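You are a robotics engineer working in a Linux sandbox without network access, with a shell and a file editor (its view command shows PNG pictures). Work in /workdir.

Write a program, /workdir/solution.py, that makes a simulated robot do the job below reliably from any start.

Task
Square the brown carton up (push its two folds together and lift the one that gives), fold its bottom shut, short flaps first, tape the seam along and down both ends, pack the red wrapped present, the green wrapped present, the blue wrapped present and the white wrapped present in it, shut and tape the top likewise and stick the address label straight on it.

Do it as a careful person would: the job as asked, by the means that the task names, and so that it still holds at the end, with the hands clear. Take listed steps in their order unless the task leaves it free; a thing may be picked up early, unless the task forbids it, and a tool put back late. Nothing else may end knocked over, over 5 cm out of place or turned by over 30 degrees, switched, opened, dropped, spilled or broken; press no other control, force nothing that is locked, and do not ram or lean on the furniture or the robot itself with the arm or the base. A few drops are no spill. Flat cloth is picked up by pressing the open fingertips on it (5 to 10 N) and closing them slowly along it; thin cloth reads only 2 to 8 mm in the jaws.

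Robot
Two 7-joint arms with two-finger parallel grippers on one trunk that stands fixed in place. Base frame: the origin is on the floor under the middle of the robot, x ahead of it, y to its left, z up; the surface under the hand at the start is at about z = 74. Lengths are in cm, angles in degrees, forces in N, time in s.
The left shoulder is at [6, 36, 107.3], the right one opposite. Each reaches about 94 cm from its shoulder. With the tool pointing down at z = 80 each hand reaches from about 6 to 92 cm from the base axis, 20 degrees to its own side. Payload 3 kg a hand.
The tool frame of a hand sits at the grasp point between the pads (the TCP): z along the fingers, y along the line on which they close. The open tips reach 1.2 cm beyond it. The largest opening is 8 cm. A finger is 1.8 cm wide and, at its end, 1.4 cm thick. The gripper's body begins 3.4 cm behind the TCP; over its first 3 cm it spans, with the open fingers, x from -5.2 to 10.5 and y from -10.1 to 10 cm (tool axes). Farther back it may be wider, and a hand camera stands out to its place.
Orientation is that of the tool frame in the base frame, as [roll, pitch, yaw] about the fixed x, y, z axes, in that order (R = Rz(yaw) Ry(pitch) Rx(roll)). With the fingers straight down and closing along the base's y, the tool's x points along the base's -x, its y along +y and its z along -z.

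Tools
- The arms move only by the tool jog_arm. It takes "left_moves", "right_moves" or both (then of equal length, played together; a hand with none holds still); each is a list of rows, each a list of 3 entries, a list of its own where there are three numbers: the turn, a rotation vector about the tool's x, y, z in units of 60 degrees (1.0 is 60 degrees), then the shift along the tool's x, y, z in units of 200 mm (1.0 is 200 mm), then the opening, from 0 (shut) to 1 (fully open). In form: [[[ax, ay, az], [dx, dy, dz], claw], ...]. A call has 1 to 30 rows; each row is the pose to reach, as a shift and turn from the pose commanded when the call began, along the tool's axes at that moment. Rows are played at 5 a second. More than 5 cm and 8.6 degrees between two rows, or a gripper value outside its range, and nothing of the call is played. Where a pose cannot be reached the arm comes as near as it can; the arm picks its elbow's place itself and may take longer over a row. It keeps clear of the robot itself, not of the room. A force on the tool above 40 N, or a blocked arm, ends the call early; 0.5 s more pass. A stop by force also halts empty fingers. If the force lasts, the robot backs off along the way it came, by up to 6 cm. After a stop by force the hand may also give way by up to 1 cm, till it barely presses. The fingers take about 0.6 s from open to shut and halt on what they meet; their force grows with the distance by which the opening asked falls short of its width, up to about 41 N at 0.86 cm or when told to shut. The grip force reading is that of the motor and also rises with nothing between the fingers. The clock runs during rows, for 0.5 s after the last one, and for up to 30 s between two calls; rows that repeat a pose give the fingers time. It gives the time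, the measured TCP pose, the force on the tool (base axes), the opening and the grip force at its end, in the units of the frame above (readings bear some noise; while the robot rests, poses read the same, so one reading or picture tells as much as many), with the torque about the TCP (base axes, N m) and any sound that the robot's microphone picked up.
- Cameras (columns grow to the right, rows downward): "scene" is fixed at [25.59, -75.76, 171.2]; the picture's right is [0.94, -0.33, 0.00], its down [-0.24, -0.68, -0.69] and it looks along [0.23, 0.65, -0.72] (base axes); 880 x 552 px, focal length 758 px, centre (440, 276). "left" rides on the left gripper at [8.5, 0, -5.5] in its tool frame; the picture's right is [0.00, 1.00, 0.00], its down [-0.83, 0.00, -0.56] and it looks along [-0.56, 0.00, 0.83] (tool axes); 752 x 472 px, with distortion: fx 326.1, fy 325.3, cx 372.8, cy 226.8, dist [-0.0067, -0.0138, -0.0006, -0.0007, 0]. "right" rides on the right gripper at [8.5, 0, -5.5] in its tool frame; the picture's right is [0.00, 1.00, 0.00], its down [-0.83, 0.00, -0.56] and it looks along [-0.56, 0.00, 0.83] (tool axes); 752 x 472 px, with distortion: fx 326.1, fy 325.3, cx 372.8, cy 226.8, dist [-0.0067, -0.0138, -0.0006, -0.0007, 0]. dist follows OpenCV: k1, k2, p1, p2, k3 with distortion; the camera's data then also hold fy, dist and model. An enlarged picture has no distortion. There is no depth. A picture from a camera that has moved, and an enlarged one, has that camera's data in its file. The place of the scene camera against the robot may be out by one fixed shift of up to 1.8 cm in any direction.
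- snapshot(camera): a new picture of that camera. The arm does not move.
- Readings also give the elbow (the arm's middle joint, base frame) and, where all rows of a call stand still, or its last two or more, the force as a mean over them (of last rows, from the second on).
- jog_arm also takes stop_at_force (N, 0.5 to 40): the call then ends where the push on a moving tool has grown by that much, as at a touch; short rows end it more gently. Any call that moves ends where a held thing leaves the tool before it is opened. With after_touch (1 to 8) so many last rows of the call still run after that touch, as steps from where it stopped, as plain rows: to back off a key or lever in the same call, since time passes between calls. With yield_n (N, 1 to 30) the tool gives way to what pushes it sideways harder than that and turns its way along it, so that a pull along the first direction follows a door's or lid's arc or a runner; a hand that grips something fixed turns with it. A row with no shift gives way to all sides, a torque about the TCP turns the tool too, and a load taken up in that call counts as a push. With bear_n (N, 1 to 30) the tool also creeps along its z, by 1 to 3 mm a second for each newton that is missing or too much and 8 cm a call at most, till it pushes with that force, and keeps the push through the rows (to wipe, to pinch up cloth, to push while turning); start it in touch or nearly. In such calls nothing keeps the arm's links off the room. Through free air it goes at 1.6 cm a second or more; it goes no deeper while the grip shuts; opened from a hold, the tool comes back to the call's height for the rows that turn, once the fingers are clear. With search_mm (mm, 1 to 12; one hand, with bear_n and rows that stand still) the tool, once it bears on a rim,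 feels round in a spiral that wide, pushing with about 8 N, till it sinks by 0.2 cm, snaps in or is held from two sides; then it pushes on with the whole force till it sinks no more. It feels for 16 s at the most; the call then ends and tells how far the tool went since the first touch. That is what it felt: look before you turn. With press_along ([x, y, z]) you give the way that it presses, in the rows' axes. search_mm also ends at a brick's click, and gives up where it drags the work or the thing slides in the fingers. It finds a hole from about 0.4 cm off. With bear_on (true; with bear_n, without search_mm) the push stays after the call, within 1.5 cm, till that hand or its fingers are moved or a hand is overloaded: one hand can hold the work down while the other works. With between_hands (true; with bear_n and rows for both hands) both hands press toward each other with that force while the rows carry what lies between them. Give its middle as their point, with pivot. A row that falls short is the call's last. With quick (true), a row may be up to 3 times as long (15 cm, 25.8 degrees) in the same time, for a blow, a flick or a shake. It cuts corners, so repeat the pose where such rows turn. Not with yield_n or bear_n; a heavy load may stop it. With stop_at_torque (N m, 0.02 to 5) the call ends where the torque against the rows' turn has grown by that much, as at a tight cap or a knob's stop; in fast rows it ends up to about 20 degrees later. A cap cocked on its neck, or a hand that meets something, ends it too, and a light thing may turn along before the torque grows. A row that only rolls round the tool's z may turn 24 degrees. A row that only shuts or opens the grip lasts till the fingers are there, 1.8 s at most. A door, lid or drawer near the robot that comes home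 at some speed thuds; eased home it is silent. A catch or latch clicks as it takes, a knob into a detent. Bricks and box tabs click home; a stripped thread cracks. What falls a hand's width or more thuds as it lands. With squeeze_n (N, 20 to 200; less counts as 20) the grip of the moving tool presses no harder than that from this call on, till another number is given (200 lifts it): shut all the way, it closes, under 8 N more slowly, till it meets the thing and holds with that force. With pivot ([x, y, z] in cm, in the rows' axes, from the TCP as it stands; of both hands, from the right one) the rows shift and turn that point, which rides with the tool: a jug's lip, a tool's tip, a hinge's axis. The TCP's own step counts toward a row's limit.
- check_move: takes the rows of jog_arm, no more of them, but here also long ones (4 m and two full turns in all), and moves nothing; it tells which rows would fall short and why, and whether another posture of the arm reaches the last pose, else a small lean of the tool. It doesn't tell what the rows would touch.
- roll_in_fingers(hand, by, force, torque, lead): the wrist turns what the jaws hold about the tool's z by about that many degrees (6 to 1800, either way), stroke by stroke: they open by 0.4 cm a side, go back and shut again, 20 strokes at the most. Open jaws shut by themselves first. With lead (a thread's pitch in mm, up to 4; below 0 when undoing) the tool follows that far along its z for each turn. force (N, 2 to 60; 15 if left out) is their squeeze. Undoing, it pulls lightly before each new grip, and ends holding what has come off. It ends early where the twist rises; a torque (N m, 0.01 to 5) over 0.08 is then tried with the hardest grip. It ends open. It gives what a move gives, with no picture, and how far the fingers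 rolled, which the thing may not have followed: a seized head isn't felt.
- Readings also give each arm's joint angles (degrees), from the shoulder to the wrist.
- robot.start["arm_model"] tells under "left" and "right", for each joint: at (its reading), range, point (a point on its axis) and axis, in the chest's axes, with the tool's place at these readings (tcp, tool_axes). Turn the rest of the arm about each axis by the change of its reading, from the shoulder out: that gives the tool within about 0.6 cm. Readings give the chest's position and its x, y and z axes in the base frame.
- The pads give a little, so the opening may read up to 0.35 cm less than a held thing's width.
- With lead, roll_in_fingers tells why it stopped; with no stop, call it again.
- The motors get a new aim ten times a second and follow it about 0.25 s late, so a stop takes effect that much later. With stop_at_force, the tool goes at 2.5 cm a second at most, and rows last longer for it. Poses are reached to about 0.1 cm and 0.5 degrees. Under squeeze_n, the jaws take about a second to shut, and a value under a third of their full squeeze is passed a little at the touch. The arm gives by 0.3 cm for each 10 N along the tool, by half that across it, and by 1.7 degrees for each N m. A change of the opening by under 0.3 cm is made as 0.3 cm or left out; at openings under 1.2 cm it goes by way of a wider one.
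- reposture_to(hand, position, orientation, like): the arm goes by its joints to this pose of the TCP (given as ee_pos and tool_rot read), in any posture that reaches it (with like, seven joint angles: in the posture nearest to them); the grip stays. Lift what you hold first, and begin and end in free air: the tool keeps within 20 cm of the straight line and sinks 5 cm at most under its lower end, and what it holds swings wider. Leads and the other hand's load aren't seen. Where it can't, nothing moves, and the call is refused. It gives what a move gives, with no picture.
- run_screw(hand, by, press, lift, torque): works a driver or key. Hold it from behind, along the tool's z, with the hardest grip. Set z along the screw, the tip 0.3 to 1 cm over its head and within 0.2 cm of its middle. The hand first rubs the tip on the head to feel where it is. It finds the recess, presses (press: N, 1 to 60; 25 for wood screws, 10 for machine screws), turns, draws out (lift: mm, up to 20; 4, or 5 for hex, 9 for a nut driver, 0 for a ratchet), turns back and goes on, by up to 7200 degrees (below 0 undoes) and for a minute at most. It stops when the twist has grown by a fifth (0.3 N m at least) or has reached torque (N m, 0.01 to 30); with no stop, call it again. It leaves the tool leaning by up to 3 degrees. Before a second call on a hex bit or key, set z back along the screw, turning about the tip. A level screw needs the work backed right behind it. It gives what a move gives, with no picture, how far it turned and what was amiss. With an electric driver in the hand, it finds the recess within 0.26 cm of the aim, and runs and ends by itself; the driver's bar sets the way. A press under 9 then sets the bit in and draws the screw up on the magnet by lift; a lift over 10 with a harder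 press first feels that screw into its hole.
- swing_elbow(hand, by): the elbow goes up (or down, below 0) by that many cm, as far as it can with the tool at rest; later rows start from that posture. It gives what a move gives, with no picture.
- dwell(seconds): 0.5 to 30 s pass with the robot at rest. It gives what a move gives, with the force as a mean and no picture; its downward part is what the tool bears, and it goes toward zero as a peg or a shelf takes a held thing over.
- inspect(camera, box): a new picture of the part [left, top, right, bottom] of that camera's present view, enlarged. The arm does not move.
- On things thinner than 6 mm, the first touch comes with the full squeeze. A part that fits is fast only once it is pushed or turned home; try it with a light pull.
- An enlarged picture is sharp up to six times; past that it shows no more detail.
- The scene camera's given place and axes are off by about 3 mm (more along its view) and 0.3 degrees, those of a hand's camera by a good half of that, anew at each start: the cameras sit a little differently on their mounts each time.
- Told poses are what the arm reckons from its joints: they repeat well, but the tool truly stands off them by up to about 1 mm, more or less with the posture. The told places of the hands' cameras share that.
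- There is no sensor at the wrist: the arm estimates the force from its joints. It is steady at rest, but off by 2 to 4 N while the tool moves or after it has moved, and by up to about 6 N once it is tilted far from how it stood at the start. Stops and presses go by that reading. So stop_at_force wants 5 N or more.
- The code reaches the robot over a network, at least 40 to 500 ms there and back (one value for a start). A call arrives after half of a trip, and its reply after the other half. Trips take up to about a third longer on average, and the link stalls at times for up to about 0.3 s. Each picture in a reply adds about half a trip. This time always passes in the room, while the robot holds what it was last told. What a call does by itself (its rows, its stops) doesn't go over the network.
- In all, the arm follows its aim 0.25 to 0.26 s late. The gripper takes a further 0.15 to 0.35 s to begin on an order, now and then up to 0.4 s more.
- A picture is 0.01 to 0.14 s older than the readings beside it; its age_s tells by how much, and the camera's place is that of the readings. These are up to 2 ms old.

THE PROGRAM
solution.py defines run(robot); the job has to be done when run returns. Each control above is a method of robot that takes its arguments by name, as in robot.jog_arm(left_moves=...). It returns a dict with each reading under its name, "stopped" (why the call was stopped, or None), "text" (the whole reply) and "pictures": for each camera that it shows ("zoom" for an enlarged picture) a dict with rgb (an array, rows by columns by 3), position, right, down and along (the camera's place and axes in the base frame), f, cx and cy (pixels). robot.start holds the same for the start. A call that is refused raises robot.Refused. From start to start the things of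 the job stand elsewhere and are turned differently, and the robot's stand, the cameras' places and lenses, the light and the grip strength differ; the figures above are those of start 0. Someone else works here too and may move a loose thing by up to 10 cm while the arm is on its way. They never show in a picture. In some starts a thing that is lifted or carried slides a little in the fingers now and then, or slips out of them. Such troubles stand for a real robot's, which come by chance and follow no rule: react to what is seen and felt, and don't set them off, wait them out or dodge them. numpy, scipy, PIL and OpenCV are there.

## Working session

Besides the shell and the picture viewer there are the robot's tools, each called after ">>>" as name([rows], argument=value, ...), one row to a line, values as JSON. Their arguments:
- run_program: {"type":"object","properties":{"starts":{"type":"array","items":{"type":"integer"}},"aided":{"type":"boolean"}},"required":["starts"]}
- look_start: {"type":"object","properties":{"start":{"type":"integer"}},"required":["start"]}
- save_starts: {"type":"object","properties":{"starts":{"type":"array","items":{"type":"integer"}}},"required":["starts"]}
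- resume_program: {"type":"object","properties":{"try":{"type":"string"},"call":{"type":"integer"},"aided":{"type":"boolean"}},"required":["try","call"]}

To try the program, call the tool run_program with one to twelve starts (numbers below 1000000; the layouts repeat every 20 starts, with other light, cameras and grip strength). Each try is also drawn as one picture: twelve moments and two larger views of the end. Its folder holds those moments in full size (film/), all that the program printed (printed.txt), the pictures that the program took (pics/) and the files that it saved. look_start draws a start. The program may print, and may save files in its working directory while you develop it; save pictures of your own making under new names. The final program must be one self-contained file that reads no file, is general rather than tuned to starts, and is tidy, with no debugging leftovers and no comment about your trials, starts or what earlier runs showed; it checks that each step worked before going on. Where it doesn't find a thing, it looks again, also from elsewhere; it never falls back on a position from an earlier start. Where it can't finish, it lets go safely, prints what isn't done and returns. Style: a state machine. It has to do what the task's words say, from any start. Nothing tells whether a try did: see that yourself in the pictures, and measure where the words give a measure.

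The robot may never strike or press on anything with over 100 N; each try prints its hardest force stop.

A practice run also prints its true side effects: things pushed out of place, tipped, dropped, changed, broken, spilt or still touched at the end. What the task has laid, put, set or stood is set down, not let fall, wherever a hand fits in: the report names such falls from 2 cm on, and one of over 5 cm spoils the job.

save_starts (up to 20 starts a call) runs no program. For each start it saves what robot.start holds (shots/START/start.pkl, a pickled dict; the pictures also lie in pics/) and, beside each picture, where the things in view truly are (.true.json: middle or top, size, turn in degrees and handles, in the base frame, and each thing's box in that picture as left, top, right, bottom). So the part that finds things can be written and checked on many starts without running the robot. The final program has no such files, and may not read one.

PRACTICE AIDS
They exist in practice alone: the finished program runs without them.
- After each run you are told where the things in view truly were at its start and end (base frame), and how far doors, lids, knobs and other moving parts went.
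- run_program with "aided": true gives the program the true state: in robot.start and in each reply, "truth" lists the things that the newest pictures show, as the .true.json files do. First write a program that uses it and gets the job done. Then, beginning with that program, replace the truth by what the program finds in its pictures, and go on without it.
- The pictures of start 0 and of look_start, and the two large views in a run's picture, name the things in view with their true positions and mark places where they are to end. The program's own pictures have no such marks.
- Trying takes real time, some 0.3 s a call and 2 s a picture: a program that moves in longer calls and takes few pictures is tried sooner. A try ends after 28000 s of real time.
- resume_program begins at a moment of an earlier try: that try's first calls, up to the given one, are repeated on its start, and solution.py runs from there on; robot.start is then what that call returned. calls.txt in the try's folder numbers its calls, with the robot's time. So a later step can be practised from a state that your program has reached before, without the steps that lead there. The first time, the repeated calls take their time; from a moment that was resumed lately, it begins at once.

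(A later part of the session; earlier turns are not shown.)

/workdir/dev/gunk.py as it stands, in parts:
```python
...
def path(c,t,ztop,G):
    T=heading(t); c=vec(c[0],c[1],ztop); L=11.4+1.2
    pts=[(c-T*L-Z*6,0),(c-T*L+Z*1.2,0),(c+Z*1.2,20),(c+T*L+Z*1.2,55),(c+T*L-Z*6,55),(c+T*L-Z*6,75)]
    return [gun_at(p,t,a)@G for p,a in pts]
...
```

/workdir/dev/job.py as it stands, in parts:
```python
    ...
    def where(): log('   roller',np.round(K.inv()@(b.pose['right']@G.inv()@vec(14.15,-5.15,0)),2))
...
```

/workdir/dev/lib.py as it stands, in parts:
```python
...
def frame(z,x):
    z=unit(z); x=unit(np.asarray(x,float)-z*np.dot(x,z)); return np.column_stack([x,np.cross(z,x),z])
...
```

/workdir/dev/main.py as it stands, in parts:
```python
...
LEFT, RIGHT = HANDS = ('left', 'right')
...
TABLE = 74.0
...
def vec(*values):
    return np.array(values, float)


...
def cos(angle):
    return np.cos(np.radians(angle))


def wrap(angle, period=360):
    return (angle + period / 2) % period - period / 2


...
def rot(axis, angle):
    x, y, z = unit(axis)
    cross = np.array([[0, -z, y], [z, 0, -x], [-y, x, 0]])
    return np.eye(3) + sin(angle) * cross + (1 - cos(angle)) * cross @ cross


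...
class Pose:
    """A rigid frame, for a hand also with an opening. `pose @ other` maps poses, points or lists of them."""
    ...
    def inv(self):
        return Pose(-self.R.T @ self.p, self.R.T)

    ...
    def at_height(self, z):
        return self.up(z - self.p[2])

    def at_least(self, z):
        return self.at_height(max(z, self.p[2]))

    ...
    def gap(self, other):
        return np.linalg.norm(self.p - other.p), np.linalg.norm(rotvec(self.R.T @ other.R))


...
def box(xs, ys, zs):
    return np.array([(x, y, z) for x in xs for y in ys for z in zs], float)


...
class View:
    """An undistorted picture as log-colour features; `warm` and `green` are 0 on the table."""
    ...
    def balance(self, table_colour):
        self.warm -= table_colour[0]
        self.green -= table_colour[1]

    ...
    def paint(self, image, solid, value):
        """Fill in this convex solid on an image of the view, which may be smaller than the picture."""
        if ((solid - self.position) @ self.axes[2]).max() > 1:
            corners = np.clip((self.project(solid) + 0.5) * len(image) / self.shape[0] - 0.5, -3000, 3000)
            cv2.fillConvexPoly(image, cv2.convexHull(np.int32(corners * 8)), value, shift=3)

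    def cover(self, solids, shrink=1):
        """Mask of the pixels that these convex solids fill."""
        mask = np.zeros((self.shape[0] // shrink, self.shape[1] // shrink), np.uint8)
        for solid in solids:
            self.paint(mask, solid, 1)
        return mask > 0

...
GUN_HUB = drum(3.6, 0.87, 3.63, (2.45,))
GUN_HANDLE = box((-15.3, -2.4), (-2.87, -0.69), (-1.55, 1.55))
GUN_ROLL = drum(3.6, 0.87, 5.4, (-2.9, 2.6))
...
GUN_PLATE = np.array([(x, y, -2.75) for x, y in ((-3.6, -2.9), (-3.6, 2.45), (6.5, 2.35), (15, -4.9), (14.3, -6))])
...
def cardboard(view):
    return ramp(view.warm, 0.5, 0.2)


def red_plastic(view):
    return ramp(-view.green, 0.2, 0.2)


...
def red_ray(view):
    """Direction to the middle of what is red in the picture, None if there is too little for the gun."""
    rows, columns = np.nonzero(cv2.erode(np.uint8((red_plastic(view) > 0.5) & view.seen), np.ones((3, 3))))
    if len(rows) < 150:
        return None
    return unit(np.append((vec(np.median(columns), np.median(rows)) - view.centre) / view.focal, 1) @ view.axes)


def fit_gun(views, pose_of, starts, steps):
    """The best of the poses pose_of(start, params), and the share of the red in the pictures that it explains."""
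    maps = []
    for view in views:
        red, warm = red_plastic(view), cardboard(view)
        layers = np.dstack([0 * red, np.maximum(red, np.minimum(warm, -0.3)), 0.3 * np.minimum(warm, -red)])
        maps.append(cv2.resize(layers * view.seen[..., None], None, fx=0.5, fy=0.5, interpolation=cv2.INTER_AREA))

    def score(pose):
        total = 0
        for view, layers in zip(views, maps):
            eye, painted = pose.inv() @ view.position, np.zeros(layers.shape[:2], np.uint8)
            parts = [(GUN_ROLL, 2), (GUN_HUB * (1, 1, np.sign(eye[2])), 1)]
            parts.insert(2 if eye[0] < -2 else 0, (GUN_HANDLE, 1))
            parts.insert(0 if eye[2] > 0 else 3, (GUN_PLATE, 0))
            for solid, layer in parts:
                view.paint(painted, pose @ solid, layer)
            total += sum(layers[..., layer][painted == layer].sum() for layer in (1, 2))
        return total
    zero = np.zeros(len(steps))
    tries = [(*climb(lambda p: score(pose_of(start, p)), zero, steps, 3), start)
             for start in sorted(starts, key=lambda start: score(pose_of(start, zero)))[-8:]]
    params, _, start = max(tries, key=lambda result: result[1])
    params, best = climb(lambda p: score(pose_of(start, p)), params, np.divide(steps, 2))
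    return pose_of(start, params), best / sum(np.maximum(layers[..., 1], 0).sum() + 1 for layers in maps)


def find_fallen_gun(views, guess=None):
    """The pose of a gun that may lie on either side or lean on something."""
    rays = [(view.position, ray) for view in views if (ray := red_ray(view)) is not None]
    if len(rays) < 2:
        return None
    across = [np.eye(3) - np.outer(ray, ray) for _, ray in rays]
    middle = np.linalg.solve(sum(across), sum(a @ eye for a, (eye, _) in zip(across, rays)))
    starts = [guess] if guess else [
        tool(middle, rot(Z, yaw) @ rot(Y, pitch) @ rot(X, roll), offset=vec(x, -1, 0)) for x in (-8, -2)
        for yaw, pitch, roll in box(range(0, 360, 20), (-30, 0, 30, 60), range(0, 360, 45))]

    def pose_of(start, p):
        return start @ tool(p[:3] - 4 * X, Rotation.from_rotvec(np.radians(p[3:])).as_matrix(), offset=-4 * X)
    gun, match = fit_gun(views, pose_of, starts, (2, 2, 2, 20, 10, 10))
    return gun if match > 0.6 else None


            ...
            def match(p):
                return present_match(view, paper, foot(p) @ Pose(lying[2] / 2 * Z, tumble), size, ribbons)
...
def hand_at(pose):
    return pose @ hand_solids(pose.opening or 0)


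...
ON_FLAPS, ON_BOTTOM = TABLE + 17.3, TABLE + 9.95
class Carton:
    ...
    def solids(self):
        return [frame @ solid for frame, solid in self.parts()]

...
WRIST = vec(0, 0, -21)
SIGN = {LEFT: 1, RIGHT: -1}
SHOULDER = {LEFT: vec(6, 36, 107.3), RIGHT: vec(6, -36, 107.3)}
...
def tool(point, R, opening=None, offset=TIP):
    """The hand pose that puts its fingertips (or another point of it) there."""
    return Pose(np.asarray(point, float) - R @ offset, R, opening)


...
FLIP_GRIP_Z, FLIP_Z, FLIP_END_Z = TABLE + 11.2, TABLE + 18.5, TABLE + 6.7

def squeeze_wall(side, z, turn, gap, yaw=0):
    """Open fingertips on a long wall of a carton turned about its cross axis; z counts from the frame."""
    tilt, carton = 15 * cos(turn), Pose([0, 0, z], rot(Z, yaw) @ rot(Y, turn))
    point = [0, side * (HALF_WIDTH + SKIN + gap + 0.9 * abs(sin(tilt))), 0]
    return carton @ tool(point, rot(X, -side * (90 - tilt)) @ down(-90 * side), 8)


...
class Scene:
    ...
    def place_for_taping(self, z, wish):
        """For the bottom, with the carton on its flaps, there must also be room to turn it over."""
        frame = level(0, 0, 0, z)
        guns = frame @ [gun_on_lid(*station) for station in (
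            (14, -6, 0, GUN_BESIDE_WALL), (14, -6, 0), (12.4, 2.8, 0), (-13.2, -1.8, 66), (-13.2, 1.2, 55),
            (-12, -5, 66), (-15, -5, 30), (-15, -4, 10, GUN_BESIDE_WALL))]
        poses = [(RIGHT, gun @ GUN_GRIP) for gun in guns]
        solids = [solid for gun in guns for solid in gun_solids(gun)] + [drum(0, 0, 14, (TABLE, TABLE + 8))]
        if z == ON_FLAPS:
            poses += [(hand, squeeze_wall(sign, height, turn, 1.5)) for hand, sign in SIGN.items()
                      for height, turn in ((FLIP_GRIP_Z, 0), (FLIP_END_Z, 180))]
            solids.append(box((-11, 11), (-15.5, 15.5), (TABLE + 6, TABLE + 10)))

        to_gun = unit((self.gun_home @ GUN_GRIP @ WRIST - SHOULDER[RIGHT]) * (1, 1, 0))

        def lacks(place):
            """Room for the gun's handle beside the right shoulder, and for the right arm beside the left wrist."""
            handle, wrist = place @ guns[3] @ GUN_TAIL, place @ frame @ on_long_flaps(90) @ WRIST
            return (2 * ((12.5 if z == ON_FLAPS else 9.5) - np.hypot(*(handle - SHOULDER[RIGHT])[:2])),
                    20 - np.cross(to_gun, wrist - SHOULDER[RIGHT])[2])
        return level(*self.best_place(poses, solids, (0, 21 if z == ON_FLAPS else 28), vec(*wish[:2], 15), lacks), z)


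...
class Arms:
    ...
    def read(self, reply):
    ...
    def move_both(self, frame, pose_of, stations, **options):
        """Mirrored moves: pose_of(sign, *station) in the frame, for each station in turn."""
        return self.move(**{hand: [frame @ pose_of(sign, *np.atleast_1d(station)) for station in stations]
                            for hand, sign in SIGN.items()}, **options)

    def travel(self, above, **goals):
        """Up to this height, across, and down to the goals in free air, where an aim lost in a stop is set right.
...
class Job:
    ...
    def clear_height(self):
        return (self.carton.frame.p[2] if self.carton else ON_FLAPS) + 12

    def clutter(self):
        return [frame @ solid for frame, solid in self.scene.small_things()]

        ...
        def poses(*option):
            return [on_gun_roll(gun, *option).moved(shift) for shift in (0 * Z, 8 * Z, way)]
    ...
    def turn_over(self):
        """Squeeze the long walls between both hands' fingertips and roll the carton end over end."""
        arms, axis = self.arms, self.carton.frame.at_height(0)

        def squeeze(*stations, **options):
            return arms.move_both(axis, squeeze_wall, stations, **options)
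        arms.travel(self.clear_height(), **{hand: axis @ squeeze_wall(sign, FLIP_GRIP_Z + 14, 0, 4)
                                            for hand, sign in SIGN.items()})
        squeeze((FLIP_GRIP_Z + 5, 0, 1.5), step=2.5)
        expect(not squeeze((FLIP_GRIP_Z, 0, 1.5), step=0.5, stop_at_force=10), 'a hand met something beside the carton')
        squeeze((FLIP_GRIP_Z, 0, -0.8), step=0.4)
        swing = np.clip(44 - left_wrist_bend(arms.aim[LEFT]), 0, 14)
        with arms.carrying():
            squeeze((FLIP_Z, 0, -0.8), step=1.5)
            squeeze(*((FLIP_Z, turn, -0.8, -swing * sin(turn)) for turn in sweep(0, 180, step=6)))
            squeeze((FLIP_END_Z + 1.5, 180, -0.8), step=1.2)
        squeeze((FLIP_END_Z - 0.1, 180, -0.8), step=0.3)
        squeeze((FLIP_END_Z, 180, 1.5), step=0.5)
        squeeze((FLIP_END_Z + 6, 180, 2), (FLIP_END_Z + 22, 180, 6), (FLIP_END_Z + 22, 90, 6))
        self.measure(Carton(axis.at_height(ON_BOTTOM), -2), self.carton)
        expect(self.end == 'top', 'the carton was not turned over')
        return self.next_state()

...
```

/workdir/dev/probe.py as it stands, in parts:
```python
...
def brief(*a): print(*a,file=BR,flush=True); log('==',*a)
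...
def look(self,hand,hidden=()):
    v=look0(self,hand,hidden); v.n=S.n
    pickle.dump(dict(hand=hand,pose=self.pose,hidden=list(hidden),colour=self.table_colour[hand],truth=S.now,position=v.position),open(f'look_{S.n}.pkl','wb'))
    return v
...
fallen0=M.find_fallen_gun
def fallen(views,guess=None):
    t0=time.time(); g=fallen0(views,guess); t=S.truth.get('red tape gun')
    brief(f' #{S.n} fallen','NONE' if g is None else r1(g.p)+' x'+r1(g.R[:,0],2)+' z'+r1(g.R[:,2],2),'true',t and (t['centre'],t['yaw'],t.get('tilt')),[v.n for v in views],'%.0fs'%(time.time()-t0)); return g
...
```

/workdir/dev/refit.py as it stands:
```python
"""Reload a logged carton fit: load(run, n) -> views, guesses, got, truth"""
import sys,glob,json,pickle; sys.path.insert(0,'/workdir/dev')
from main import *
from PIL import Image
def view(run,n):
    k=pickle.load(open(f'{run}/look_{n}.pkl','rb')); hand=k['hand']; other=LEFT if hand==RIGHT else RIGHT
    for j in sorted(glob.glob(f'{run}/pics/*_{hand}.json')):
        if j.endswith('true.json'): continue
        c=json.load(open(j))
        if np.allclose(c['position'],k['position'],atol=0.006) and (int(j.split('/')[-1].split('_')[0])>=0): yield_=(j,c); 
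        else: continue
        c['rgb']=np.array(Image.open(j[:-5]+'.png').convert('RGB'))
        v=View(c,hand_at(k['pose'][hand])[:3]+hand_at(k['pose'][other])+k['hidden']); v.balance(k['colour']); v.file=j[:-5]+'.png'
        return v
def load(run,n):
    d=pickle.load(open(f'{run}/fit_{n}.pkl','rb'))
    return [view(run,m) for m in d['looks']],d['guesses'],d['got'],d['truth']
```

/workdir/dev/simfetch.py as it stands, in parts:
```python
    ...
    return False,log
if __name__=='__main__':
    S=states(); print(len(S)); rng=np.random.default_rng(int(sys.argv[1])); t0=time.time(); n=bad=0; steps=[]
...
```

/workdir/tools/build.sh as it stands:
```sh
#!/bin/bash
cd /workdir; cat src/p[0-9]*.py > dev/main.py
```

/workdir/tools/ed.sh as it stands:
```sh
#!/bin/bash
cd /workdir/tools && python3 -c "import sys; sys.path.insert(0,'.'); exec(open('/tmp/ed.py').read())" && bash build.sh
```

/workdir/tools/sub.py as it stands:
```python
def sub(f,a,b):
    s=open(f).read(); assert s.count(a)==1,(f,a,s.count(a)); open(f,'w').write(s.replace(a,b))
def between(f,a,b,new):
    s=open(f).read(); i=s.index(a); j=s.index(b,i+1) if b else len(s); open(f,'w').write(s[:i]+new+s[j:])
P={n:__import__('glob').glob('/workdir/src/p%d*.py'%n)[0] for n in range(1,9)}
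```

```bash
cd /workdir; cp dev/main.py dev/main_089.py; cat > /tmp/ed.py <<'E'
from sub import *
sub(P[5],'''def squeeze_wall(side, z, turn, gap, yaw=0):
    """Open fingertips on a long wall of a carton turned about its cross axis; z counts from the frame."""
    tilt, carton = 15 * cos(turn), Pose([0, 0, z], rot(Z, yaw) @ rot(Y, turn))
''','''def squeeze_wall(side, z, turn, gap, yaw=0, left_ahead=0):
    """Open fingertips on a long wall of a carton turned about its cross axis; z counts from the frame."""
    tilt, carton = 15 * cos(turn), Pose([left_ahead * (side > 0), 0, z], rot(Z, yaw) @ rot(Y, turn))
''')
sub(P[8],'''        arms, axis = self.arms, self.carton.frame.at_height(0)

        def squeeze(*stations, **options):
            return arms.move_both(axis, squeeze_wall, stations, **options)
        arms.travel(self.clear_height(), **{hand: axis @ squeeze_wall(sign, FLIP_GRIP_Z + 14, 0, 4)
                                            for hand, sign in SIGN.items()})
''','''        arms, axis, clear = self.arms, self.carton.frame.at_height(0), self.clear_height()

        def squeeze(*stations, **options):
            return arms.move_both(axis, squeeze_wall, stations, **options)
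        # Up high the left wrist keeps away from its shoulder, or the elbow would swing back to the wall.
        ahead = max(37 - np.linalg.norm(axis @ squeeze_wall(1, clear, 0, 4) @ WRIST - SHOULDER[LEFT]), 0)
        above = {hand: axis @ squeeze_wall(sign, FLIP_GRIP_Z + 14, 0, 4, 0, ahead) for hand, sign in SIGN.items()}
        arms.travel(clear, left=Pose(above[LEFT].at_least(clear).p, arms.aim[LEFT].R, 8))
        arms.travel(clear, **above)
''')
sub(P[8],'''        squeeze((FLIP_END_Z + 6, 180, 2), (FLIP_END_Z + 22, 180, 6), (FLIP_END_Z + 22, 90, 6))
''','''        squeeze((FLIP_END_Z + 6, 180, 2), *((FLIP_END_Z + 22, turn, 6, 0, ahead) for turn in (180, 90)))
''')
sub(P[6],'''            solids.append(box((-11, 11), (-15.5, 15.5), (TABLE + 6, TABLE + 10)))
''','''            poses.append((LEFT, squeeze_wall(1, FLIP_GRIP_Z + 14, 0, 4)))
            solids.append(box((-11, 11), (-15.5, 15.5), (TABLE + 6, TABLE + 10)))
''')
E
tools/ed.sh; cat > /tmp/t4.py <<'E'
import sys,glob,pickle,re,os,time; sys.path.insert(0,'/workdir/dev')
from main import *
import main
part=int(sys.argv[1])
for run in sorted(glob.glob('runs/08[059]_start*')+glob.glob('runs/074_start*'))[part::2]:
    b=open(run+'/brief.txt').read(); m=re.search(r'>fold_short_flaps #(\d+)',b)
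    if not m: continue
    d=pickle.load(open(glob.glob(f'{run}/state_{m[1]}_*.pkl')[-1],'rb')); j=d['job']; sc=j['scene']
    if not hasattr(sc,'gun_home'): sc.gun_home=sc.gun
    f=lambda p: np.round([*p.p[:2],p.yaw]).astype(int).tolist()
    p=sc.place_for_taping(ON_FLAPS,j['flat'].p)
    print(run[5:],int(run.split('start')[1])%20,f(j['place']),f(p),'<<<' if p.gap(j['place'])[0]>1.5 or p.gap(j['place'])[1]>3 else '')
E
(python3 /tmp/t4.py 0 > /tmp/o0 & python3 /tmp/t4.py 1 > /tmp/o1; wait); cat /tmp/o0 /tmp/o1 | sort -k2 -n | grep "<<<"; cat /tmp/o0 /tmp/o1 | wc -l
```

```text
47
```

```bash
cd /workdir; grep "352\|353\|278\|192" /tmp/o0 /tmp/o1; grep -n "FLIP_GRIP_Z + 14" dev/main.py; cat > /tmp/t5.py <<'E'
import sys,glob,pickle,re,os,time; sys.path.insert(0,'/workdir/dev')
from main import *
import main
for run in ['runs/089_start352','runs/089_start353']:
    b=open(run+'/brief.txt').read(); m=re.search(r'>fold_short_flaps #(\d+)',b)
    d=pickle.load(open(glob.glob(f'{run}/state_{m[1]}_*.pkl')[-1],'rb')); j=d['job']; sc=j['scene']
    c0=main.climb; R=[]
    def climb(*a,**k):
        r=c0(*a,**k); R.append((round(r[1],2),r[0].round().tolist())); return r
    main.climb=climb
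    sc.place_for_taping(ON_FLAPS,j['flat'].p); main.climb=c0
    print(sorted(R)[::-1])
E
python3 /tmp/t5.py
```

```text
/tmp/o0:074_start192 12 [55, -2, 11] [55, -2, 11] 
/tmp/o0:089_start352 12 [49, 5, 21] [49, 5, 21] 
/tmp/o1:080_start278 18 [50, -2, 21] [50, -2, 21] 
/tmp/o1:089_start353 13 [50, 3, 21] [50, 3, 21] 
1096:            poses.append((LEFT, squeeze_wall(1, FLIP_GRIP_Z + 14, 0, 4)))
1825:        above = {hand: axis @ squeeze_wall(sign, FLIP_GRIP_Z + 14, 0, 4, 0, ahead) for hand, sign in SIGN.items()}
[(np.float64(-2.54), [49.0, 5.0, 21.0]), (np.float64(-2.54), [49.0, 5.0, 21.0]), (np.float64(-2.79), [54.0, -1.0, 12.0]), (np.float64(-2.79), [54.0, -1.0, 12.0]), (np.float64(-2.79), [54.0, -1.0, 12.0]), (np.float64(-4.07), [57.0, -12.0, 9.0]), (np.float64(-4.07), [57.0, -12.0, 9.0]), (np.float64(-6.77), [59.0, -10.0, 2.0])]
[(np.float64(-1.38), [50.0, 3.0, 21.0]), (np.float64(-1.38), [50.0, 3.0, 21.0]), (np.float64(-1.39), [52.0, 1.0, 17.0]), (np.float64(-1.41), [53.0, 1.0, 16.0]), (np.float64(-1.43), [53.0, 1.0, 14.0]), (np.float64(-2.71), [52.0, 3.0, 12.0]), (np.float64(-5.86), [56.0, 0.0, 5.0]), (np.float64(-5.86), [56.0, 0.0, 5.0])]
```

```bash
cd /workdir; cat > /tmp/ed.py <<'E'
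from sub import *
sub(P[6],'squeeze_wall(1, FLIP_GRIP_Z + 14, 0, 4)))','squeeze_wall(1, z + 12, 0, 4)))')
E
tools/ed.sh; (python3 /tmp/t4.py 0 > /tmp/o0 & python3 /tmp/t4.py 1 > /tmp/o1; wait); cat /tmp/o0 /tmp/o1 | sort -k2 -n | grep "<<<"
cat > dev/evalfallen.py <<'E'
"""Offline check of find_fallen_gun on logged views: python3 dev/evalfallen.py part nparts"""
import sys,glob,pickle,re,os,time; sys.path.insert(0,'/workdir/dev')
import refit, main
from refit import *
def cases():
    seen=set()
    for f in sorted(glob.glob('/workdir/runs/0[6-9]*/brief.txt')):
        run=os.path.dirname(f); st=None
        for l in open(f):
            m=re.match(r'>fetch_gun #(\d+)',l)
            if m: st=m[1]
            m=re.match(r' #(\d+) fallen (.*) true \((\[.*?\]), (.*?), (.*?)\) (\[.*?\])',l)
            if m and st:
                ns=eval(m[6]); key=(run.split('start')[1],tuple(np.round(eval(m[3]))),m[5])
                if len(ns)!=3 or key in seen: continue
                seen.add(key); yield run,st,ns,vec(*eval(m[3])),float(m[4]),float(m[5]),m[2]
def views_of(run,ns,scene,margin):
    out=[]
    for n in ns:
        k=pickle.load(open(f'{run}/look_{n}.pkl','rb')); hand=k['hand']
        hidden=[h for h in k['hidden'] if not (len(h)==4 and np.allclose(h[:,2],TABLE))]
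        if margin is not None: hidden+=[box((scene.edge-40,scene.edge-margin),(y,y+10),(TABLE,)) for y in range(-80,80,10)]
        best=None
        for j in sorted(glob.glob(f'{run}/pics/*_{hand}.json')):
            c=json.load(open(j))
            if np.allclose(c['position'],k['position'],atol=0.006): best=(j,c); break
        j,c=best; c['rgb']=np.array(Image.open(j[:-5]+'.png').convert('RGB'))
        v=View(c,hand_at(k['pose'][hand])[:3]+hand_at(k['pose'][LEFT])+hidden); v.balance(k['colour']); v.file=j[:-5]+'.png'; out.append(v)
    return out
def judge(g,c,yaw,tilt):
    if g is None: return 'NONE'
    t=np.degrees(np.arccos(np.clip(g.R[2,2],-1,1)))
    return 'd%.1f y%.0f t%.0f'%(np.linalg.norm(g.p-c),wrap(g.yaw-yaw),t-tilt)
if __name__=='__main__':
    part,n=map(int,sys.argv[1:3])
    for run,st,ns,c,yaw,tilt,old in list(cases())[part::n]:
        try:
            job=pickle.load(open(glob.glob(f'{run}/state_{st}_*.pkl')[-1],'rb'))['job']
            V=views_of(run,ns,job['scene'],None)
        except Exception as e: print(run,ns,'skip',repr(e)[:60]); continue
        t0=time.time()
        try: g=main.find_fallen_gun(V,job['carton'])
        except Exception: g=main.find_fallen_gun(V)
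        print(run[14:],ns[-1],c.tolist(),int(tilt),judge(g,c,yaw,tilt),'%.0fs'%(time.time()-t0),flush=True)
E
sed -i 's/try: g=main.find_fallen_gun(V,job\[.carton.\])/try: g=main.find_fallen_gun(V,carton=job["carton"])/' dev/evalfallen.py
(python3 dev/evalfallen.py 0 2 > /tmp/f0 2>&1 & python3 dev/evalfallen.py 1 2 > /tmp/f1 2>&1; wait); cat /tmp/f0 /tmp/f1 | sort > /tmp/fbase; wc -l /tmp/fbase; awk '{d=substr($7,2)+0; if ($7=="NONE" || $3=="skip" || d>2) print}' /tmp/fbase
```

```text
104 /tmp/fbase
062_start128 260 [59.8, -26.8, 102.5] 89 NONE 0s
065_start161 427 [28.8, -23.5, 97.2] 93 NONE 1s
089_start342 359 [50.2, -15.0, 78.9] 90 d11.4 y-80 t-12 2s
089_start343 433 [78.2, 4.6, 78.9] 90 NONE 2s
089_start343 473 [78.2, 7.2, 78.9] 90 NONE 2s
089_start345 426 [57.4, -19.4, 81.5] 141 d18.0 y180 t-83 2s
089_start351 490 [47.7, -23.3, 82.7] 90 NONE 2s
```

```bash
cd /workdir; grep "352\|353\|278\|192" /tmp/o0 /tmp/o1; python3 /tmp/t5.py; cat > /tmp/v.py <<'E'
import sys; sys.path.insert(0,'/workdir/dev')
from evalfallen import *
def fit_gun2(views, pose_of, starts, steps, carton=None, keep=8):
    maps = []
    for view in views:
        red, warm = red_plastic(view), cardboard(view)
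        if carton: warm = np.where(view.cover(carton.solids()), np.minimum(warm, 0), warm)
        layers = np.dstack([0 * red, np.maximum(red, np.minimum(cardboard(view), -0.3)), 0.3 * np.minimum(warm, -red)])
        maps.append(cv2.resize(layers * view.seen[..., None], None, fx=0.5, fy=0.5, interpolation=cv2.INTER_AREA))
    def score(pose):
        total = 0
        for view, layers in zip(views, maps):
            eye, painted = pose.inv() @ view.position, np.zeros(layers.shape[:2], np.uint8)
            parts = [(GUN_ROLL, 2), (GUN_HUB * (1, 1, np.sign(eye[2])), 1)]
            parts.insert(2 if eye[0] < -2 else 0, (GUN_HANDLE, 1))
            parts.insert(0 if eye[2] > 0 else 3, (GUN_PLATE, 0))
            for solid, layer in parts:
                view.paint(painted, pose @ solid, layer)
            total += sum(layers[..., layer][painted == layer].sum() for layer in (1, 2))
        return total
    zero = np.zeros(len(steps))
    tries = [(*climb(lambda p: score(pose_of(start, p)), zero, steps, 3), start)
             for start in sorted(starts, key=lambda start: score(pose_of(start, zero)))[-keep:]]
    params, _, start = max(tries, key=lambda result: result[1])
    params, best = climb(lambda p: score(pose_of(start, p)), params, np.divide(steps, 2))
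    return pose_of(start, params), best / sum(np.maximum(layers[..., 1], 0).sum() + 1 for layers in maps)
def find2(views, carton, xs, keep):
    rays = [(view.position, ray) for view in views if (ray := red_ray(view)) is not None]
    if len(rays) < 2: return None,0
    across = [np.eye(3) - np.outer(ray, ray) for _, ray in rays]
    middle = np.linalg.solve(sum(across), sum(a @ eye for a, (eye, _) in zip(across, rays)))
    starts = [tool(middle, rot(Z, yaw) @ rot(Y, pitch) @ rot(X, roll), offset=vec(x, -1, 0)) for x in xs
        for yaw, pitch, roll in box(range(0, 360, 20), (-30, 0, 30, 60), range(0, 360, 45))]
    def pose_of(start, p):
        return start @ tool(p[:3] - 4 * X, Rotation.from_rotvec(np.radians(p[3:])).as_matrix(), offset=-4 * X)
    return fit_gun2(views, pose_of, starts, (2, 2, 2, 20, 10, 10), carton, keep)
if __name__=='__main__':
    part=int(sys.argv[1]); sel=sys.argv[2:] 
    for run,st,ns,c,yaw,tilt,old in [k for k in cases() if not sel or f'{k[0][-3:]}_{k[2][-1]}' in sel][part::2]:
        job=pickle.load(open(glob.glob(f'{run}/state_{st}_*.pkl')[-1],'rb'))['job']; V=views_of(run,ns,job['scene'],0); o=[]
        for K,xs,keep in VARIANTS if 0 else eval(os.environ['VAR']):
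            g,m=find2(V,job['carton'] if K else None,xs,keep); o.append(judge(g,c,yaw,tilt)+' m%.2f'%m)
        print(run[14:],ns[-1],c.tolist(),int(tilt),*['| '+x for x in o],flush=True)
E
export VAR='[(0,(-8,-2),8),(0,(-8,-2,3),8),(1,(-8,-2,3),8),(0,(-8,-2,3),20),(1,(-8,-2,3),20)]'; S="342_359 343_433 343_473 345_426 351_490 346_207 161_427"; (python3 /tmp/v.py 0 $S & python3 /tmp/v.py 1 $S; wait)
```

```text
/tmp/o0:074_start192 12 [55, -2, 11] [55, -2, 11] 
/tmp/o0:089_start352 12 [49, 5, 21] [49, 5, 21] 
/tmp/o1:080_start278 18 [50, -2, 21] [50, -2, 21] 
/tmp/o1:089_start353 13 [50, 3, 21] [50, 3, 21] 
[(np.float64(-2.54), [49.0, 5.0, 21.0]), (np.float64(-2.54), [49.0, 5.0, 21.0]), (np.float64(-2.79), [54.0, -1.0, 12.0]), (np.float64(-2.79), [54.0, -1.0, 12.0]), (np.float64(-2.79), [54.0, -1.0, 12.0]), (np.float64(-4.07), [57.0, -12.0, 9.0]), (np.float64(-4.07), [57.0, -12.0, 9.0]), (np.float64(-6.77), [59.0, -10.0, 2.0])]
[(np.float64(-1.38), [50.0, 3.0, 21.0]), (np.float64(-1.38), [50.0, 3.0, 21.0]), (np.float64(-1.39), [52.0, 1.0, 17.0]), (np.float64(-1.41), [53.0, 1.0, 16.0]), (np.float64(-1.43), [53.0, 1.0, 14.0]), (np.float64(-2.71), [52.0, 3.0, 12.0]), (np.float64(-5.86), [56.0, 0.0, 5.0]), (np.float64(-5.86), [56.0, 0.0, 5.0])]
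065_start161 427 [28.8, -23.5, 97.2] 93 | NONE m0.00 | NONE m0.00 | NONE m0.00 | NONE m0.00 | NONE m0.00
089_start342 359 [50.2, -15.0, 78.9] 90 | d11.4 y-80 t-12 m1.08 | d11.4 y-80 t-12 m1.08 | d0.3 y1 t3 m1.38 | d0.3 y-0 t3 m1.43 | d0.3 y1 t3 m1.38
089_start343 433 [78.2, 4.6, 78.9] 90 | d0.4 y-1 t-14 m1.09 | d0.4 y-1 t-14 m1.09 | d0.4 y-1 t-14 m1.09 | d0.4 y-1 t-14 m1.09 | d0.4 y-1 t-14 m1.09
089_start343 473 [78.2, 7.2, 78.9] 90 | d0.5 y3 t-1 m1.04 | d0.5 y3 t-1 m1.04 | d3.0 y7 t0 m0.99 | d0.5 y3 t-1 m1.04 | d3.0 y7 t0 m0.99
089_start345 426 [57.4, -19.4, 81.5] 141 | d17.6 y172 t-89 m1.17 | d17.6 y172 t-89 m1.17 | d0.4 y-0 t-3 m1.07 | d17.6 y172 t-89 m1.17 | d0.3 y1 t-1 m1.08
089_start346 207 [37.5, -39.2, 76.9] 0 | d11.4 y-15 t91 m0.48 | d0.3 y0 t1 m1.31 | d0.3 y0 t1 m1.31 | d0.3 y0 t1 m1.31 | d0.3 y0 t1 m1.31
089_start351 490 [47.7, -23.3, 82.7] 90 | d0.2 y0 t4 m1.09 | d0.2 y0 t4 m1.09 | d0.2 y0 t4 m1.03 | d0.3 y1 t5 m1.09 | d0.3 y-1 t6 m1.03
```

```bash
cd /workdir; cat > /tmp/ed.py <<'E'
from sub import *
sub(P[6],'''            poses.append((LEFT, squeeze_wall(1, z + 12, 0, 4)))
''','')
E
tools/ed.sh; grep -n "fit_gun\|find_fallen_gun" src/*.py; sed -n '/^def find_gun/,/^def find_red/p' src/p3_things.py; sed -n '/^class Carton/,/^def /p' src/p4_carton.py; export VAR='[(1,(-8,-2,3),16)]'; (python3 /tmp/v.py 0 > /tmp/f0 2>&1 & python3 /tmp/v.py 1 > /tmp/f1 2>&1; wait);  cat /tmp/f0 /tmp/f1 | sort > /tmp/fnew; wc -l /tmp/fnew; awk '{d=substr($8,2)+0; m=substr($11,2)+0; if ($8=="NONE" || d>1.2 || m<0.8) print}' /tmp/fnew; echo; awk '{d=substr($7,2)+0; if (d>1.2) print}' /tmp/fbase
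```

```text
src/p3_things.py:137:def fit_gun(views, pose_of, starts, steps):
src/p3_things.py:164:def find_fallen_gun(views, guess=None):
src/p3_things.py:177:    gun, match = fit_gun(views, pose_of, starts, (2, 2, 2, 20, 10, 10))
src/p8_job.py:373:            gun = find_fallen_gun(views)
src/p8_job.py:437:        gun = find_fallen_gun(views + [arms.look(RIGHT, self.clutter())], gun) or gun
def find_gun(views):
    """Frame of the tape gun on the table, x from its handle to its roller."""
    pattern = [(-0.5, drum(3.6, 0.87, 5.4, (0,))), (1, GUN_HUB), (1, GUN_HANDLE)]
    place, score = spot(plan_view(views, red_plastic, GUN_Z + 2), pattern, range(0, 360, 6))
    place, match = fit(views, red_plastic, lambda p: [level(*p, GUN_Z) @ part for part in (GUN_HUB, GUN_HANDLE)],
                       place, (1, 1, 4))
    return level(*place, GUN_Z) if score > 0.4 and match > 0.6 else None


def find_red(views):
class Carton:
    """The standing carton: its frame, its shear and the angles of its upper flaps."""

    def __init__(self, frame, shear=0, long=(0, 0), short=(0, 0)):
        self.frame, self.shear = frame, shear
        self.long, self.short = dict(zip((1, -1), long)), dict(zip((1, -1), short))

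    @classmethod
    def of(cls, params, z):
        return cls(level(*params[:3], z), params[3], params[4:6], params[6:8])

    def params(self):
        return vec(*self.frame.p[:2], self.frame.yaw, self.shear, *self.long.values(), *self.short.values())

    def flap(self, index, angle):
        """(frame, solid) of an upper flap at this angle: the long ones at +y and -y, the short ones at +x and -x."""
        sign, across = (1, -1)[index % 2], heading(90 - self.shear)
        crease, axis, half_width = ((sign * HALF_WIDTH * across + LONG_CREASE * Z, -sign * X, 11) if index < 2
                                    else (sign * HALF_LENGTH * X, sign * across, 7.3))
        frame = Pose(crease, rot(axis, -angle) @ np.column_stack([axis, np.cross(Z, axis), Z]))
        return self.frame @ frame, box((-half_width, half_width), (-SKIN, SKIN), (0, FLAP))

    def parts(self):
        """(frame, solid) of the body and the flaps."""
        body = box((-HALF_LENGTH - SKIN, HALF_LENGTH + SKIN), (-HALF_WIDTH - SKIN, HALF_WIDTH + SKIN),
                   (TABLE - self.frame.p[2], LONG_CREASE)) @ np.array([X, heading(90 - self.shear), Z])
        return [(self.frame, body)] + [self.flap(*flap) for flap in enumerate(self.params()[4:])]

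    def solids(self):
        return [frame @ solid for frame, solid in self.parts()]

    def between_short_flaps(self, y):
        """The x of the middle of the gap between the short flaps."""
        return FLAP * (sin(self.short[-1]) - sin(self.short[1])) / 2 + y * sin(np.clip(self.shear, -3, 3))

    def placed(self, frame):
        return Carton(frame, self.shear, self.long.values(), self.short.values())


def flutes(view, frame, solid):
104 /tmp/fnew
062_start128 260 [59.8, -26.8, 102.5] 89 | NONE m0.00
065_start161 427 [28.8, -23.5, 97.2] 93 | NONE m0.00
087_start341 544 [57.3, -19.2, 78.6] 90 | d1.3 y-0 t1 m1.04
089_start343 339 [77.8, -4.6, 78.9] 90 | d1.5 y3 t-15 m1.07
089_start343 359 [79.2, -4.0, 78.9] 90 | d1.4 y2 t-15 m1.08
089_start343 399 [78.5, 0.3, 78.9] 90 | d2.7 y3 t-8 m1.04
089_start343 473 [78.2, 7.2, 78.9] 90 | d3.0 y7 t0 m0.99

089_start342 359 [50.2, -15.0, 78.9] 90 d11.4 y-80 t-12 2s
089_start343 359 [79.2, -4.0, 78.9] 90 d1.8 y5 t-15 2s
089_start345 426 [57.4, -19.4, 81.5] 141 d18.0 y180 t-83 2s
```

```bash
cd /workdir; cat > /tmp/ed.py <<'E'
from sub import *
sub(P[3],'''def fit_gun(views, pose_of, starts, steps):''','''def fit_gun(views, carton, pose_of, starts, steps):''')
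sub(P[3],'''        layers = np.dstack([0 * red, np.maximum(red, np.minimum(warm, -0.3)), 0.3 * np.minimum(warm, -red)])
''','''        tape = np.minimum(np.minimum(warm, -red), ~view.cover(carton.solids()))
        layers = np.dstack([0 * red, np.maximum(red, np.minimum(warm, -0.3)), 0.3 * tape])
''')
sub(P[3],'''score(pose_of(start, zero)))[-8:]]''','''score(pose_of(start, zero)))[-16:]]''')
sub(P[3],'''def find_fallen_gun(views, guess=None):''','''def find_fallen_gun(views, carton, guess=None):''')
sub(P[3],'''for x in (-8, -2)
''','''for x in (-8, -2, 3)
''')
sub(P[3],'''fit_gun(views, pose_of, starts, (2, 2''','''fit_gun(views, carton, pose_of, starts, (2, 2''')
sub(P[8],'''gun = find_fallen_gun(views)''','''gun = find_fallen_gun(views, self.carton)''')
sub(P[8],'''[arms.look(RIGHT, self.clutter())], gun) or gun''','''[arms.look(RIGHT, self.clutter())], self.carton, gun) or gun''')
E
tools/ed.sh; python3 - <<'E'
import re
s=open('/workdir/dev/probe.py').read()
s=s.replace("def fallen(views,guess=None):\n    t0=time.time(); g=fallen0(views,guess)","def fallen(views,carton,guess=None):\n    t0=time.time(); g=fallen0(views,carton,guess)")
open('/workdir/dev/probe.py','w').write(s)
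E
grep -l "TROUBLE.*square" runs/0[6-8]*/brief.txt runs/08*/printed.txt; grep -l "^square:" runs/08*/printed.txt;  for r in 085_start324 085_start330 089_start347 089_start346; do echo == $r; grep "square:" runs/$r/log.txt | grep -v "^==\|snapshot" | head -9 | cut -c1-250; done
```

```text
runs/061_start124/brief.txt
runs/067_start192/brief.txt
runs/080_start268/brief.txt
runs/085_start324/brief.txt
runs/085_start330/brief.txt
runs/089_start347/brief.txt
runs/080_start268/printed.txt
runs/085_start324/printed.txt
runs/085_start330/printed.txt
runs/089_start347/printed.txt
== 085_start324
#19 t33  square:1417 | l[54.6,11.6,107.4] F[3,-1,0] o6.33 g0 q[15,11,12,101,0,87,-10] | r[53.1,-29.8,108.3] F[0,0,1] o6.31 g0 q[12,-7,-4,124,-2,73,-29]
#20 t36  square:1417 | l[54.8,5.4,94.0] F[-1,0,0] o4.04 g0 q[15,15,18,121,-6,45,-51] | r[56.4,-35.4,94.0] F[1,-1,1] o4.0 g0 q[9,4,-8,136,1,41,-92]
#21 t37  square:1417 | l[54.8,5.4,90.0] F[1,0,1] o4.04 g0 q[15,19,17,121,-8,41,-50] | r[56.3,-35.4,90.1] F[-1,0,0] o4.0 g0 q[9,8,-8,136,2,35,-92]
#24 t40  square:1421 | l[54.7,5.7,78.0] F[1,0,0] o4.04 g0 q[18,34,12,120,-15,27,-46] | r[56.2,-35.0,78.0] F[0,0,2] o4.0 g0 q[9,26,-7,135,9,20,-97]
#25 t41  square:1422 | l[54.7,5.7,75.4] F[1,-1,0] o4.04 g0 q[19,37,11,119,-16,25,-45] | r[56.2,-35.0,75.5] F[-1,0,2] o4.0 g0 q[8,30,-6,134,9,17,-98]
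#26 t44  square:1424 | l[54.8,4.7,75.4] F[0,14,3] o4.05 g1 q[20,38,11,117,-16,26,-44] | r[56.2,-34.0,75.4] F[1,-16,-1] o4.0 g0 q[10,30,-6,134,9,16,-96]
#27 t47  square:1425 | l[54.9,3.8,82.0] F[1,4,0] o4.04 g0 q[19,30,14,118,-14,34,-45] stopped in row 14 (right hand): the force on the tool passed its limit at 40 N (the readings are from after the stop); the command
#39 t71  square:1417 | l[54.6,11.8,107.4] F[2,-2,-1] o6.3 g0 q[12,11,14,101,0,87,-10] | r[53.1,-29.8,108.2] F[-1,1,1] o6.38 g0 q[6,-7,2,124,-2,73,-30]
#40 t74  square:1417 | l[54.7,5.9,94.1] F[1,0,0] o4.0 g0 q[13,15,20,121,-7,46,-51] | r[56.4,-34.9,94.0] F[0,0,2] o3.98 g0 q[4,4,-3,136,0,41,-92]
== 085_start330
#34 t53  square:1417 | l[54.8,13.2,109.8] F[0,4,0] o6.8 g0 q[10,12,15,96,1,94,-5] | r[51.0,-28.3,111.0] F[0,0,0] o6.8 g0 q[6,-11,4,123,0,79,-16]
#35 t54  square:1417 | l[55.4,9.0,99.3] F[1,2,2] o4.88 g0 q[11,12,19,114,-6,63,-42] | r[51.2,-31.9,99.7] F[0,-2,1] o4.96 g0 q[7,-8,-2,139,-2,53,-57]
#36 t56  square:1417 | l[55.7,7.0,90.0] F[0,2,1] o3.96 g0 q[10,20,20,121,-10,41,-59] | r[51.4,-33.6,90.0] F[0,-1,2] o3.96 g0 q[7,2,-4,146,0,33,-81]
#39 t59  square:1421 | l[56.3,7.0,78.0] F[-1,0,2] o3.96 g0 q[14,35,15,119,-18,29,-54] | r[51.6,-33.5,78.0] F[1,-1,0] o3.96 g0 q[6,21,-2,144,3,15,-83]
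#40 t61  square:1422 | l[56.4,7.0,75.4] F[-1,1,1] o3.96 g0 q[15,38,14,117,-19,26,-54] | r[51.6,-33.5,75.5] F[-1,-1,1] o3.96 g0 q[5,26,-2,143,4,12,-83]
#41 t63  square:1424 | l[56.3,6.0,75.4] F[1,17,3] o4.0 g0 q[16,39,14,116,-20,28,-52] | r[51.7,-32.4,75.4] F[-1,-17,1] o3.96 g0 q[7,26,-2,142,3,12,-81]
#42 t69  square:1425 | l[55.9,2.0,88.4] F[2,18,9] o4.0 g0 q[15,26,20,115,-13,42,-53]
#43 t74  square:1426 | l[55.2,-2.6,92.4] F[0,3,-1] o3.96 g0 q[-2,27,38,114,16,40,-75] | r[52.5,-25.3,87.8] F[0,-3,0] o3.96 g0 q[-20,9,27,142,54,34,-124]
#44 t78  square:1428 | l[55.4,-3.0,93.1] F[1,4,-2] o3.96 g0 q[-8,30,43,114,25,40,-82] | r[53.0,-21.6,89.4] F[2,-3,3] o3.96 g1 q[-20,10,30,140,65,39,-131] stopped in row 11 (left hand): the force on the tool changed by as much as was asked; the comman
== 089_start347
#37 t51  square:1434 | l[54.1,13.9,109.2] F[1,1,0] o6.69 g0 q[10,10,15,100,1,92,-5] | r[52.7,-27.7,110.3] F[-1,0,0] o6.66 g0 q[-6,-8,16,120,1,78,-23]
#38 t53  square:1434 | l[53.6,10.6,97.8] F[0,0,0] o4.62 g0 q[10,8,19,122,-4,56,-40] | r[55.7,-30.2,98.0] F[-1,-1,0] o4.65 g0 q[-6,0,13,132,-2,50,-71]
#39 t54  square:1434 | l[53.4,9.6,90.0] F[0,-1,1] o4.03 g0 q[10,15,19,128,-7,38,-51] | r[56.7,-31.1,90.0] F[0,0,-1] o3.95 g0 q[-7,9,12,135,-4,36,-86]
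#42 t56  square:1438 | l[53.2,9.8,78.0] F[0,1,-1] o4.03 g0 q[14,30,13,128,-16,24,-44] | r[56.9,-30.8,78.0] F[-1,0,0] o3.95 g0 q[-4,27,8,133,-11,20,-82]
#43 t58  square:1439 | l[53.1,9.8,75.4] F[0,1,0] o4.03 g0 q[16,34,11,126,-18,21,-43] | r[56.9,-30.8,75.4] F[-1,0,0] o3.95 g0 q[-3,31,7,132,-12,18,-80]
#44 t60  square:1441 | l[53.3,8.8,75.3] F[-2,16,1] o4.03 g0 q[17,35,11,125,-18,22,-42] | r[56.9,-29.7,75.4] F[2,-15,-2] o3.95 g0 q[-1,31,7,132,-12,18,-79]
#45 t64  square:1442 | l[53.4,7.9,82.1] F[0,4,-1] o4.03 g0 q[15,26,15,126,-15,31,-44] stopped in row 14 (right hand): the force on the tool passed its limit at 40 N (the readings are from after the stop); the command
#58 t86  square:1434 | l[54.0,14.0,109.9] F[0,1,1] o6.78 g0 q[8,10,16,100,1,93,-2] | r[52.7,-27.5,110.9] F[-1,0,-1] o6.8 g0 q[-10,-8,20,119,2,80,-21]
#59 t88  square:1434 | l[53.6,11.6,101.1] F[1,1,1] o5.29 g0 q[9,7,19,117,-3,66,-30] | r[55.1,-29.4,101.5] F[-1,0,1] o5.21 g0 q[-9,-3,18,129,-2,58,-58]
== 089_start346
#21 t32  square:1434 | l[52.6,12.4,107.3] F[0,1,0] o6.34 g0 q[12,8,14,106,1,86,-11] | r[51.2,-29.1,108.2] F[2,0,0] o6.31 g0 q[25,-11,-15,127,-4,73,-26]
#22 t34  square:1434 | l[50.6,8.1,96.0] F[0,1,0] o4.36 g0 q[14,6,19,128,-3,49,-46] | r[51.7,-32.9,96.1] F[2,-2,0] o4.38 g0 q[25,-6,-21,143,-4,44,-77]
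#23 t35  square:1434 | l[50.2,7.4,90.0] F[0,0,0] o3.95 g0 q[14,12,18,132,-7,37,-50] | r[51.8,-33.5,90.0] F[1,-1,0] o3.98 g0 q[25,2,-22,145,1,32,-90]
#26 t38  square:1438 | l[50.2,7.3,78.1] F[0,0,-1] o3.95 g0 q[19,29,13,130,-16,23,-43] | r[51.8,-33.5,78.0] F[2,0,2] o3.98 g0 q[21,22,-14,143,20,16,-103]
#27 t40  square:1439 | l[50.2,7.3,75.5] F[0,-1,1] o3.95 g0 q[20,32,11,129,-18,20,-42] | r[51.8,-33.5,75.3] F[3,-2,0] o3.98 g0 q[18,27,-11,142,22,13,-105]
#28 t42  square:1441 | l[50.3,6.2,75.4] F[-2,15,5] o3.96 g0 q[21,33,11,127,-18,21,-41] | r[51.8,-32.4,75.4] F[2,-19,1] o3.98 g0 q[20,27,-11,142,21,13,-103]
#29 t47  square:1442 | l[50.6,2.2,88.4] F[-3,17,10] o3.96 g1 q[19,19,18,125,-10,38,-44]
#30 t53  square:1443 | l[50.6,-2.4,92.4] F[0,-1,0] o3.95 g0 q[0,19,37,126,28,31,-73] | r[51.5,-25.3,87.8] F[4,-3,-1] o3.98 g0 q[2,8,4,141,52,41,-130]
#31 t56  square:1445 | l[50.8,-2.8,93.2] F[-1,0,1] o3.94 g0 q[-6,20,44,126,40,31,-84] | r[51.3,-21.5,89.2] F[3,-4,-1] o3.98 g0 q[2,8,6,140,62,47,-135] stopped in row 11 (right hand): the force on the tool changed by as much as was asked; the commande
```

```bash
cd /workdir; cat > solution.py <<'E'
import sys; sys.path.insert(0,'/workdir/dev')
import probe
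def run(robot):
    probe.SOURCE='089_start352'
    probe.run(robot, stop=lambda name,job: name=='pack')
E
sed -n 158,164p runs/089_start352/calls.txt | cut -c1-120
```

```text
158 299.6 s jog_arm
159 299.7 s snapshot
160 299.8 s snapshot
161 301.6 s jog_arm
162 302.6 s jog_arm
163 303.5 s swing_elbow
164 304.6 s jog_arm
```

>>> resume_program(try="089_start352", call=160, aided=true)

```text
start 352: the program ran to its end; ended at 362 s after 39 calls; force stops 0; side effects: none; picture: runs/090_start352/film.png
truly, at the start (base frame, cm): brown carton middle [59.6, -0.8, 74.2], turned -111.0 degrees; wrapped present middle [58.5, 28.6, 76.5], turned -162.0 degrees; brown carton inside top [55.4, 0.8, 81.8], turned -111.0 degrees; wrapped present middle [48.9, 26.0, 76.7], turned -169.0 degrees; wrapped present middle [56.3, 36.7, 76.2], turned -167.0 degrees; wrapped present middle [46.7, 34.1, 76.4], turned -160.0 degrees; address label middle [70.4, 19.5, 81.5], turned -90.0 degrees; brown carton left wall middle [60.8, 2.5, 74.8], turned to 2.0 degrees (shut 90.0, open 0.0); brown carton left top flap middle [68.8, -0.5, 74.8], turned to 0.0 degrees (shut 90.0, open 0.0); brown carton front top flap middle [67.9, -3.9, 74.2], turned to 0.0 degrees (shut 90.0, open 0.0); brown carton back wall middle [54.3, -14.8, 75.1], turned to 178.0 degrees (shut 90.0, open 0.0); brown carton back top flap middle [62.6, -17.9, 75.1], turned to 0.0 degrees (shut 90.0, open 0.0); brown carton left bottom flap middle [52.9, 5.5, 74.8], turned to 0.0 degrees (shut 90.0, open 0.0); brown carton front bottom flap middle [51.3, 2.4, 74.2], turned to 0.0 degrees (shut 90.0, open 0.0); present board middle [52.6, 31.4, 74.4], turned -165.0 degrees; brown carton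 right wall middle [53.0, -18.1, 74.4], turned to 2.0 degrees (shut 90.0, open 0.0)
truly, at the end (base frame, cm): brown carton middle [44.4, 11.8, 79.2], turned 25.0 degrees; wrapped present middle [58.5, 28.6, 76.5], turned -162.0 degrees; brown carton inside top [47.6, 4.9, 74.8], turned 25.0 degrees; wrapped present middle [48.9, 26.0, 76.7], turned -169.0 degrees; wrapped present middle [56.3, 36.7, 76.2], turned -167.0 degrees; wrapped present middle [46.7, 34.1, 76.4], turned -160.0 degrees; address label middle [70.4, 19.5, 81.5], turned -90.0 degrees; brown carton left top flap middle [37.8, 0.2, 87.7], turned to -0.9 degrees (shut 90.0, open 0.0); brown carton front top flap middle [42.9, 14.9, 85.9], turned to -65.2 degrees (shut 90.0, open 0.0); brown carton back top flap middle [53.0, -4.9, 86.0], turned to -64.0 degrees (shut 90.0, open 0.0); brown carton right top flap middle [58.0, 9.8, 87.7], turned to 1.2 degrees (shut 90.0, open 0.0); brown carton left wall middle [37.8, 0.2, 79.2], turned to 87.4 degrees (shut 90.0, open 0.0); brown carton back wall middle [51.5, -1.8, 79.2], turned to 92.6 degrees (shut 90.0, open 0.0); brown carton right wall middle [58.1, 9.8, 79.2], turned to 87.4 degrees (shut 90.0, open 0.0); brown carton left bottom flap middle [41.2, 2.0, 74.6], turned to 89.9 degrees (shut 90.0, open 0.0); brown carton front bottom flap middle [46.0, 8.3, 74.2], turned to 90.2 degrees (shut 90.0, open 0.0)
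truly, parts that move: brown carton left wall turns from 90 (shut) to 0 (open) degrees: 2 at the start, 2 to 135 on the way, 87.4 at the end; brown carton left top flap turns from 90 (shut) to 0 (open) degrees: 0 at the start, -0.9 to 0.1 on the way, -0.9 at the end; brown carton front top flap turns from 90 (shut) to 0 (open) degrees: 0 at the start, -128 to 2.2 on the way, -65.2 at the end; brown carton back wall turns from 90 (shut) to 0 (open) degrees: 178 at the start, 45 to 178 on the way, 92.6 at the end; brown carton back top flap turns from 90 (shut) to 0 (open) degrees: 0 at the start, -125.6 to 1.9 on the way, -64 at the end; brown carton left bottom flap turns from 90 (shut) to 0 (open) degrees: 0 at the start, 0 to 121.9 on the way, 89.9 at the end; brown carton front bottom flap turns from 90 (shut) to 0 (open) degrees: 0 at the start, -2.4 to 90.3 on the way, 90.2 at the end; brown carton right wall turns from 90 (shut) to 0 (open) degrees: 2 at the start, 2 to 135 on the way, 87.4 at the end
```

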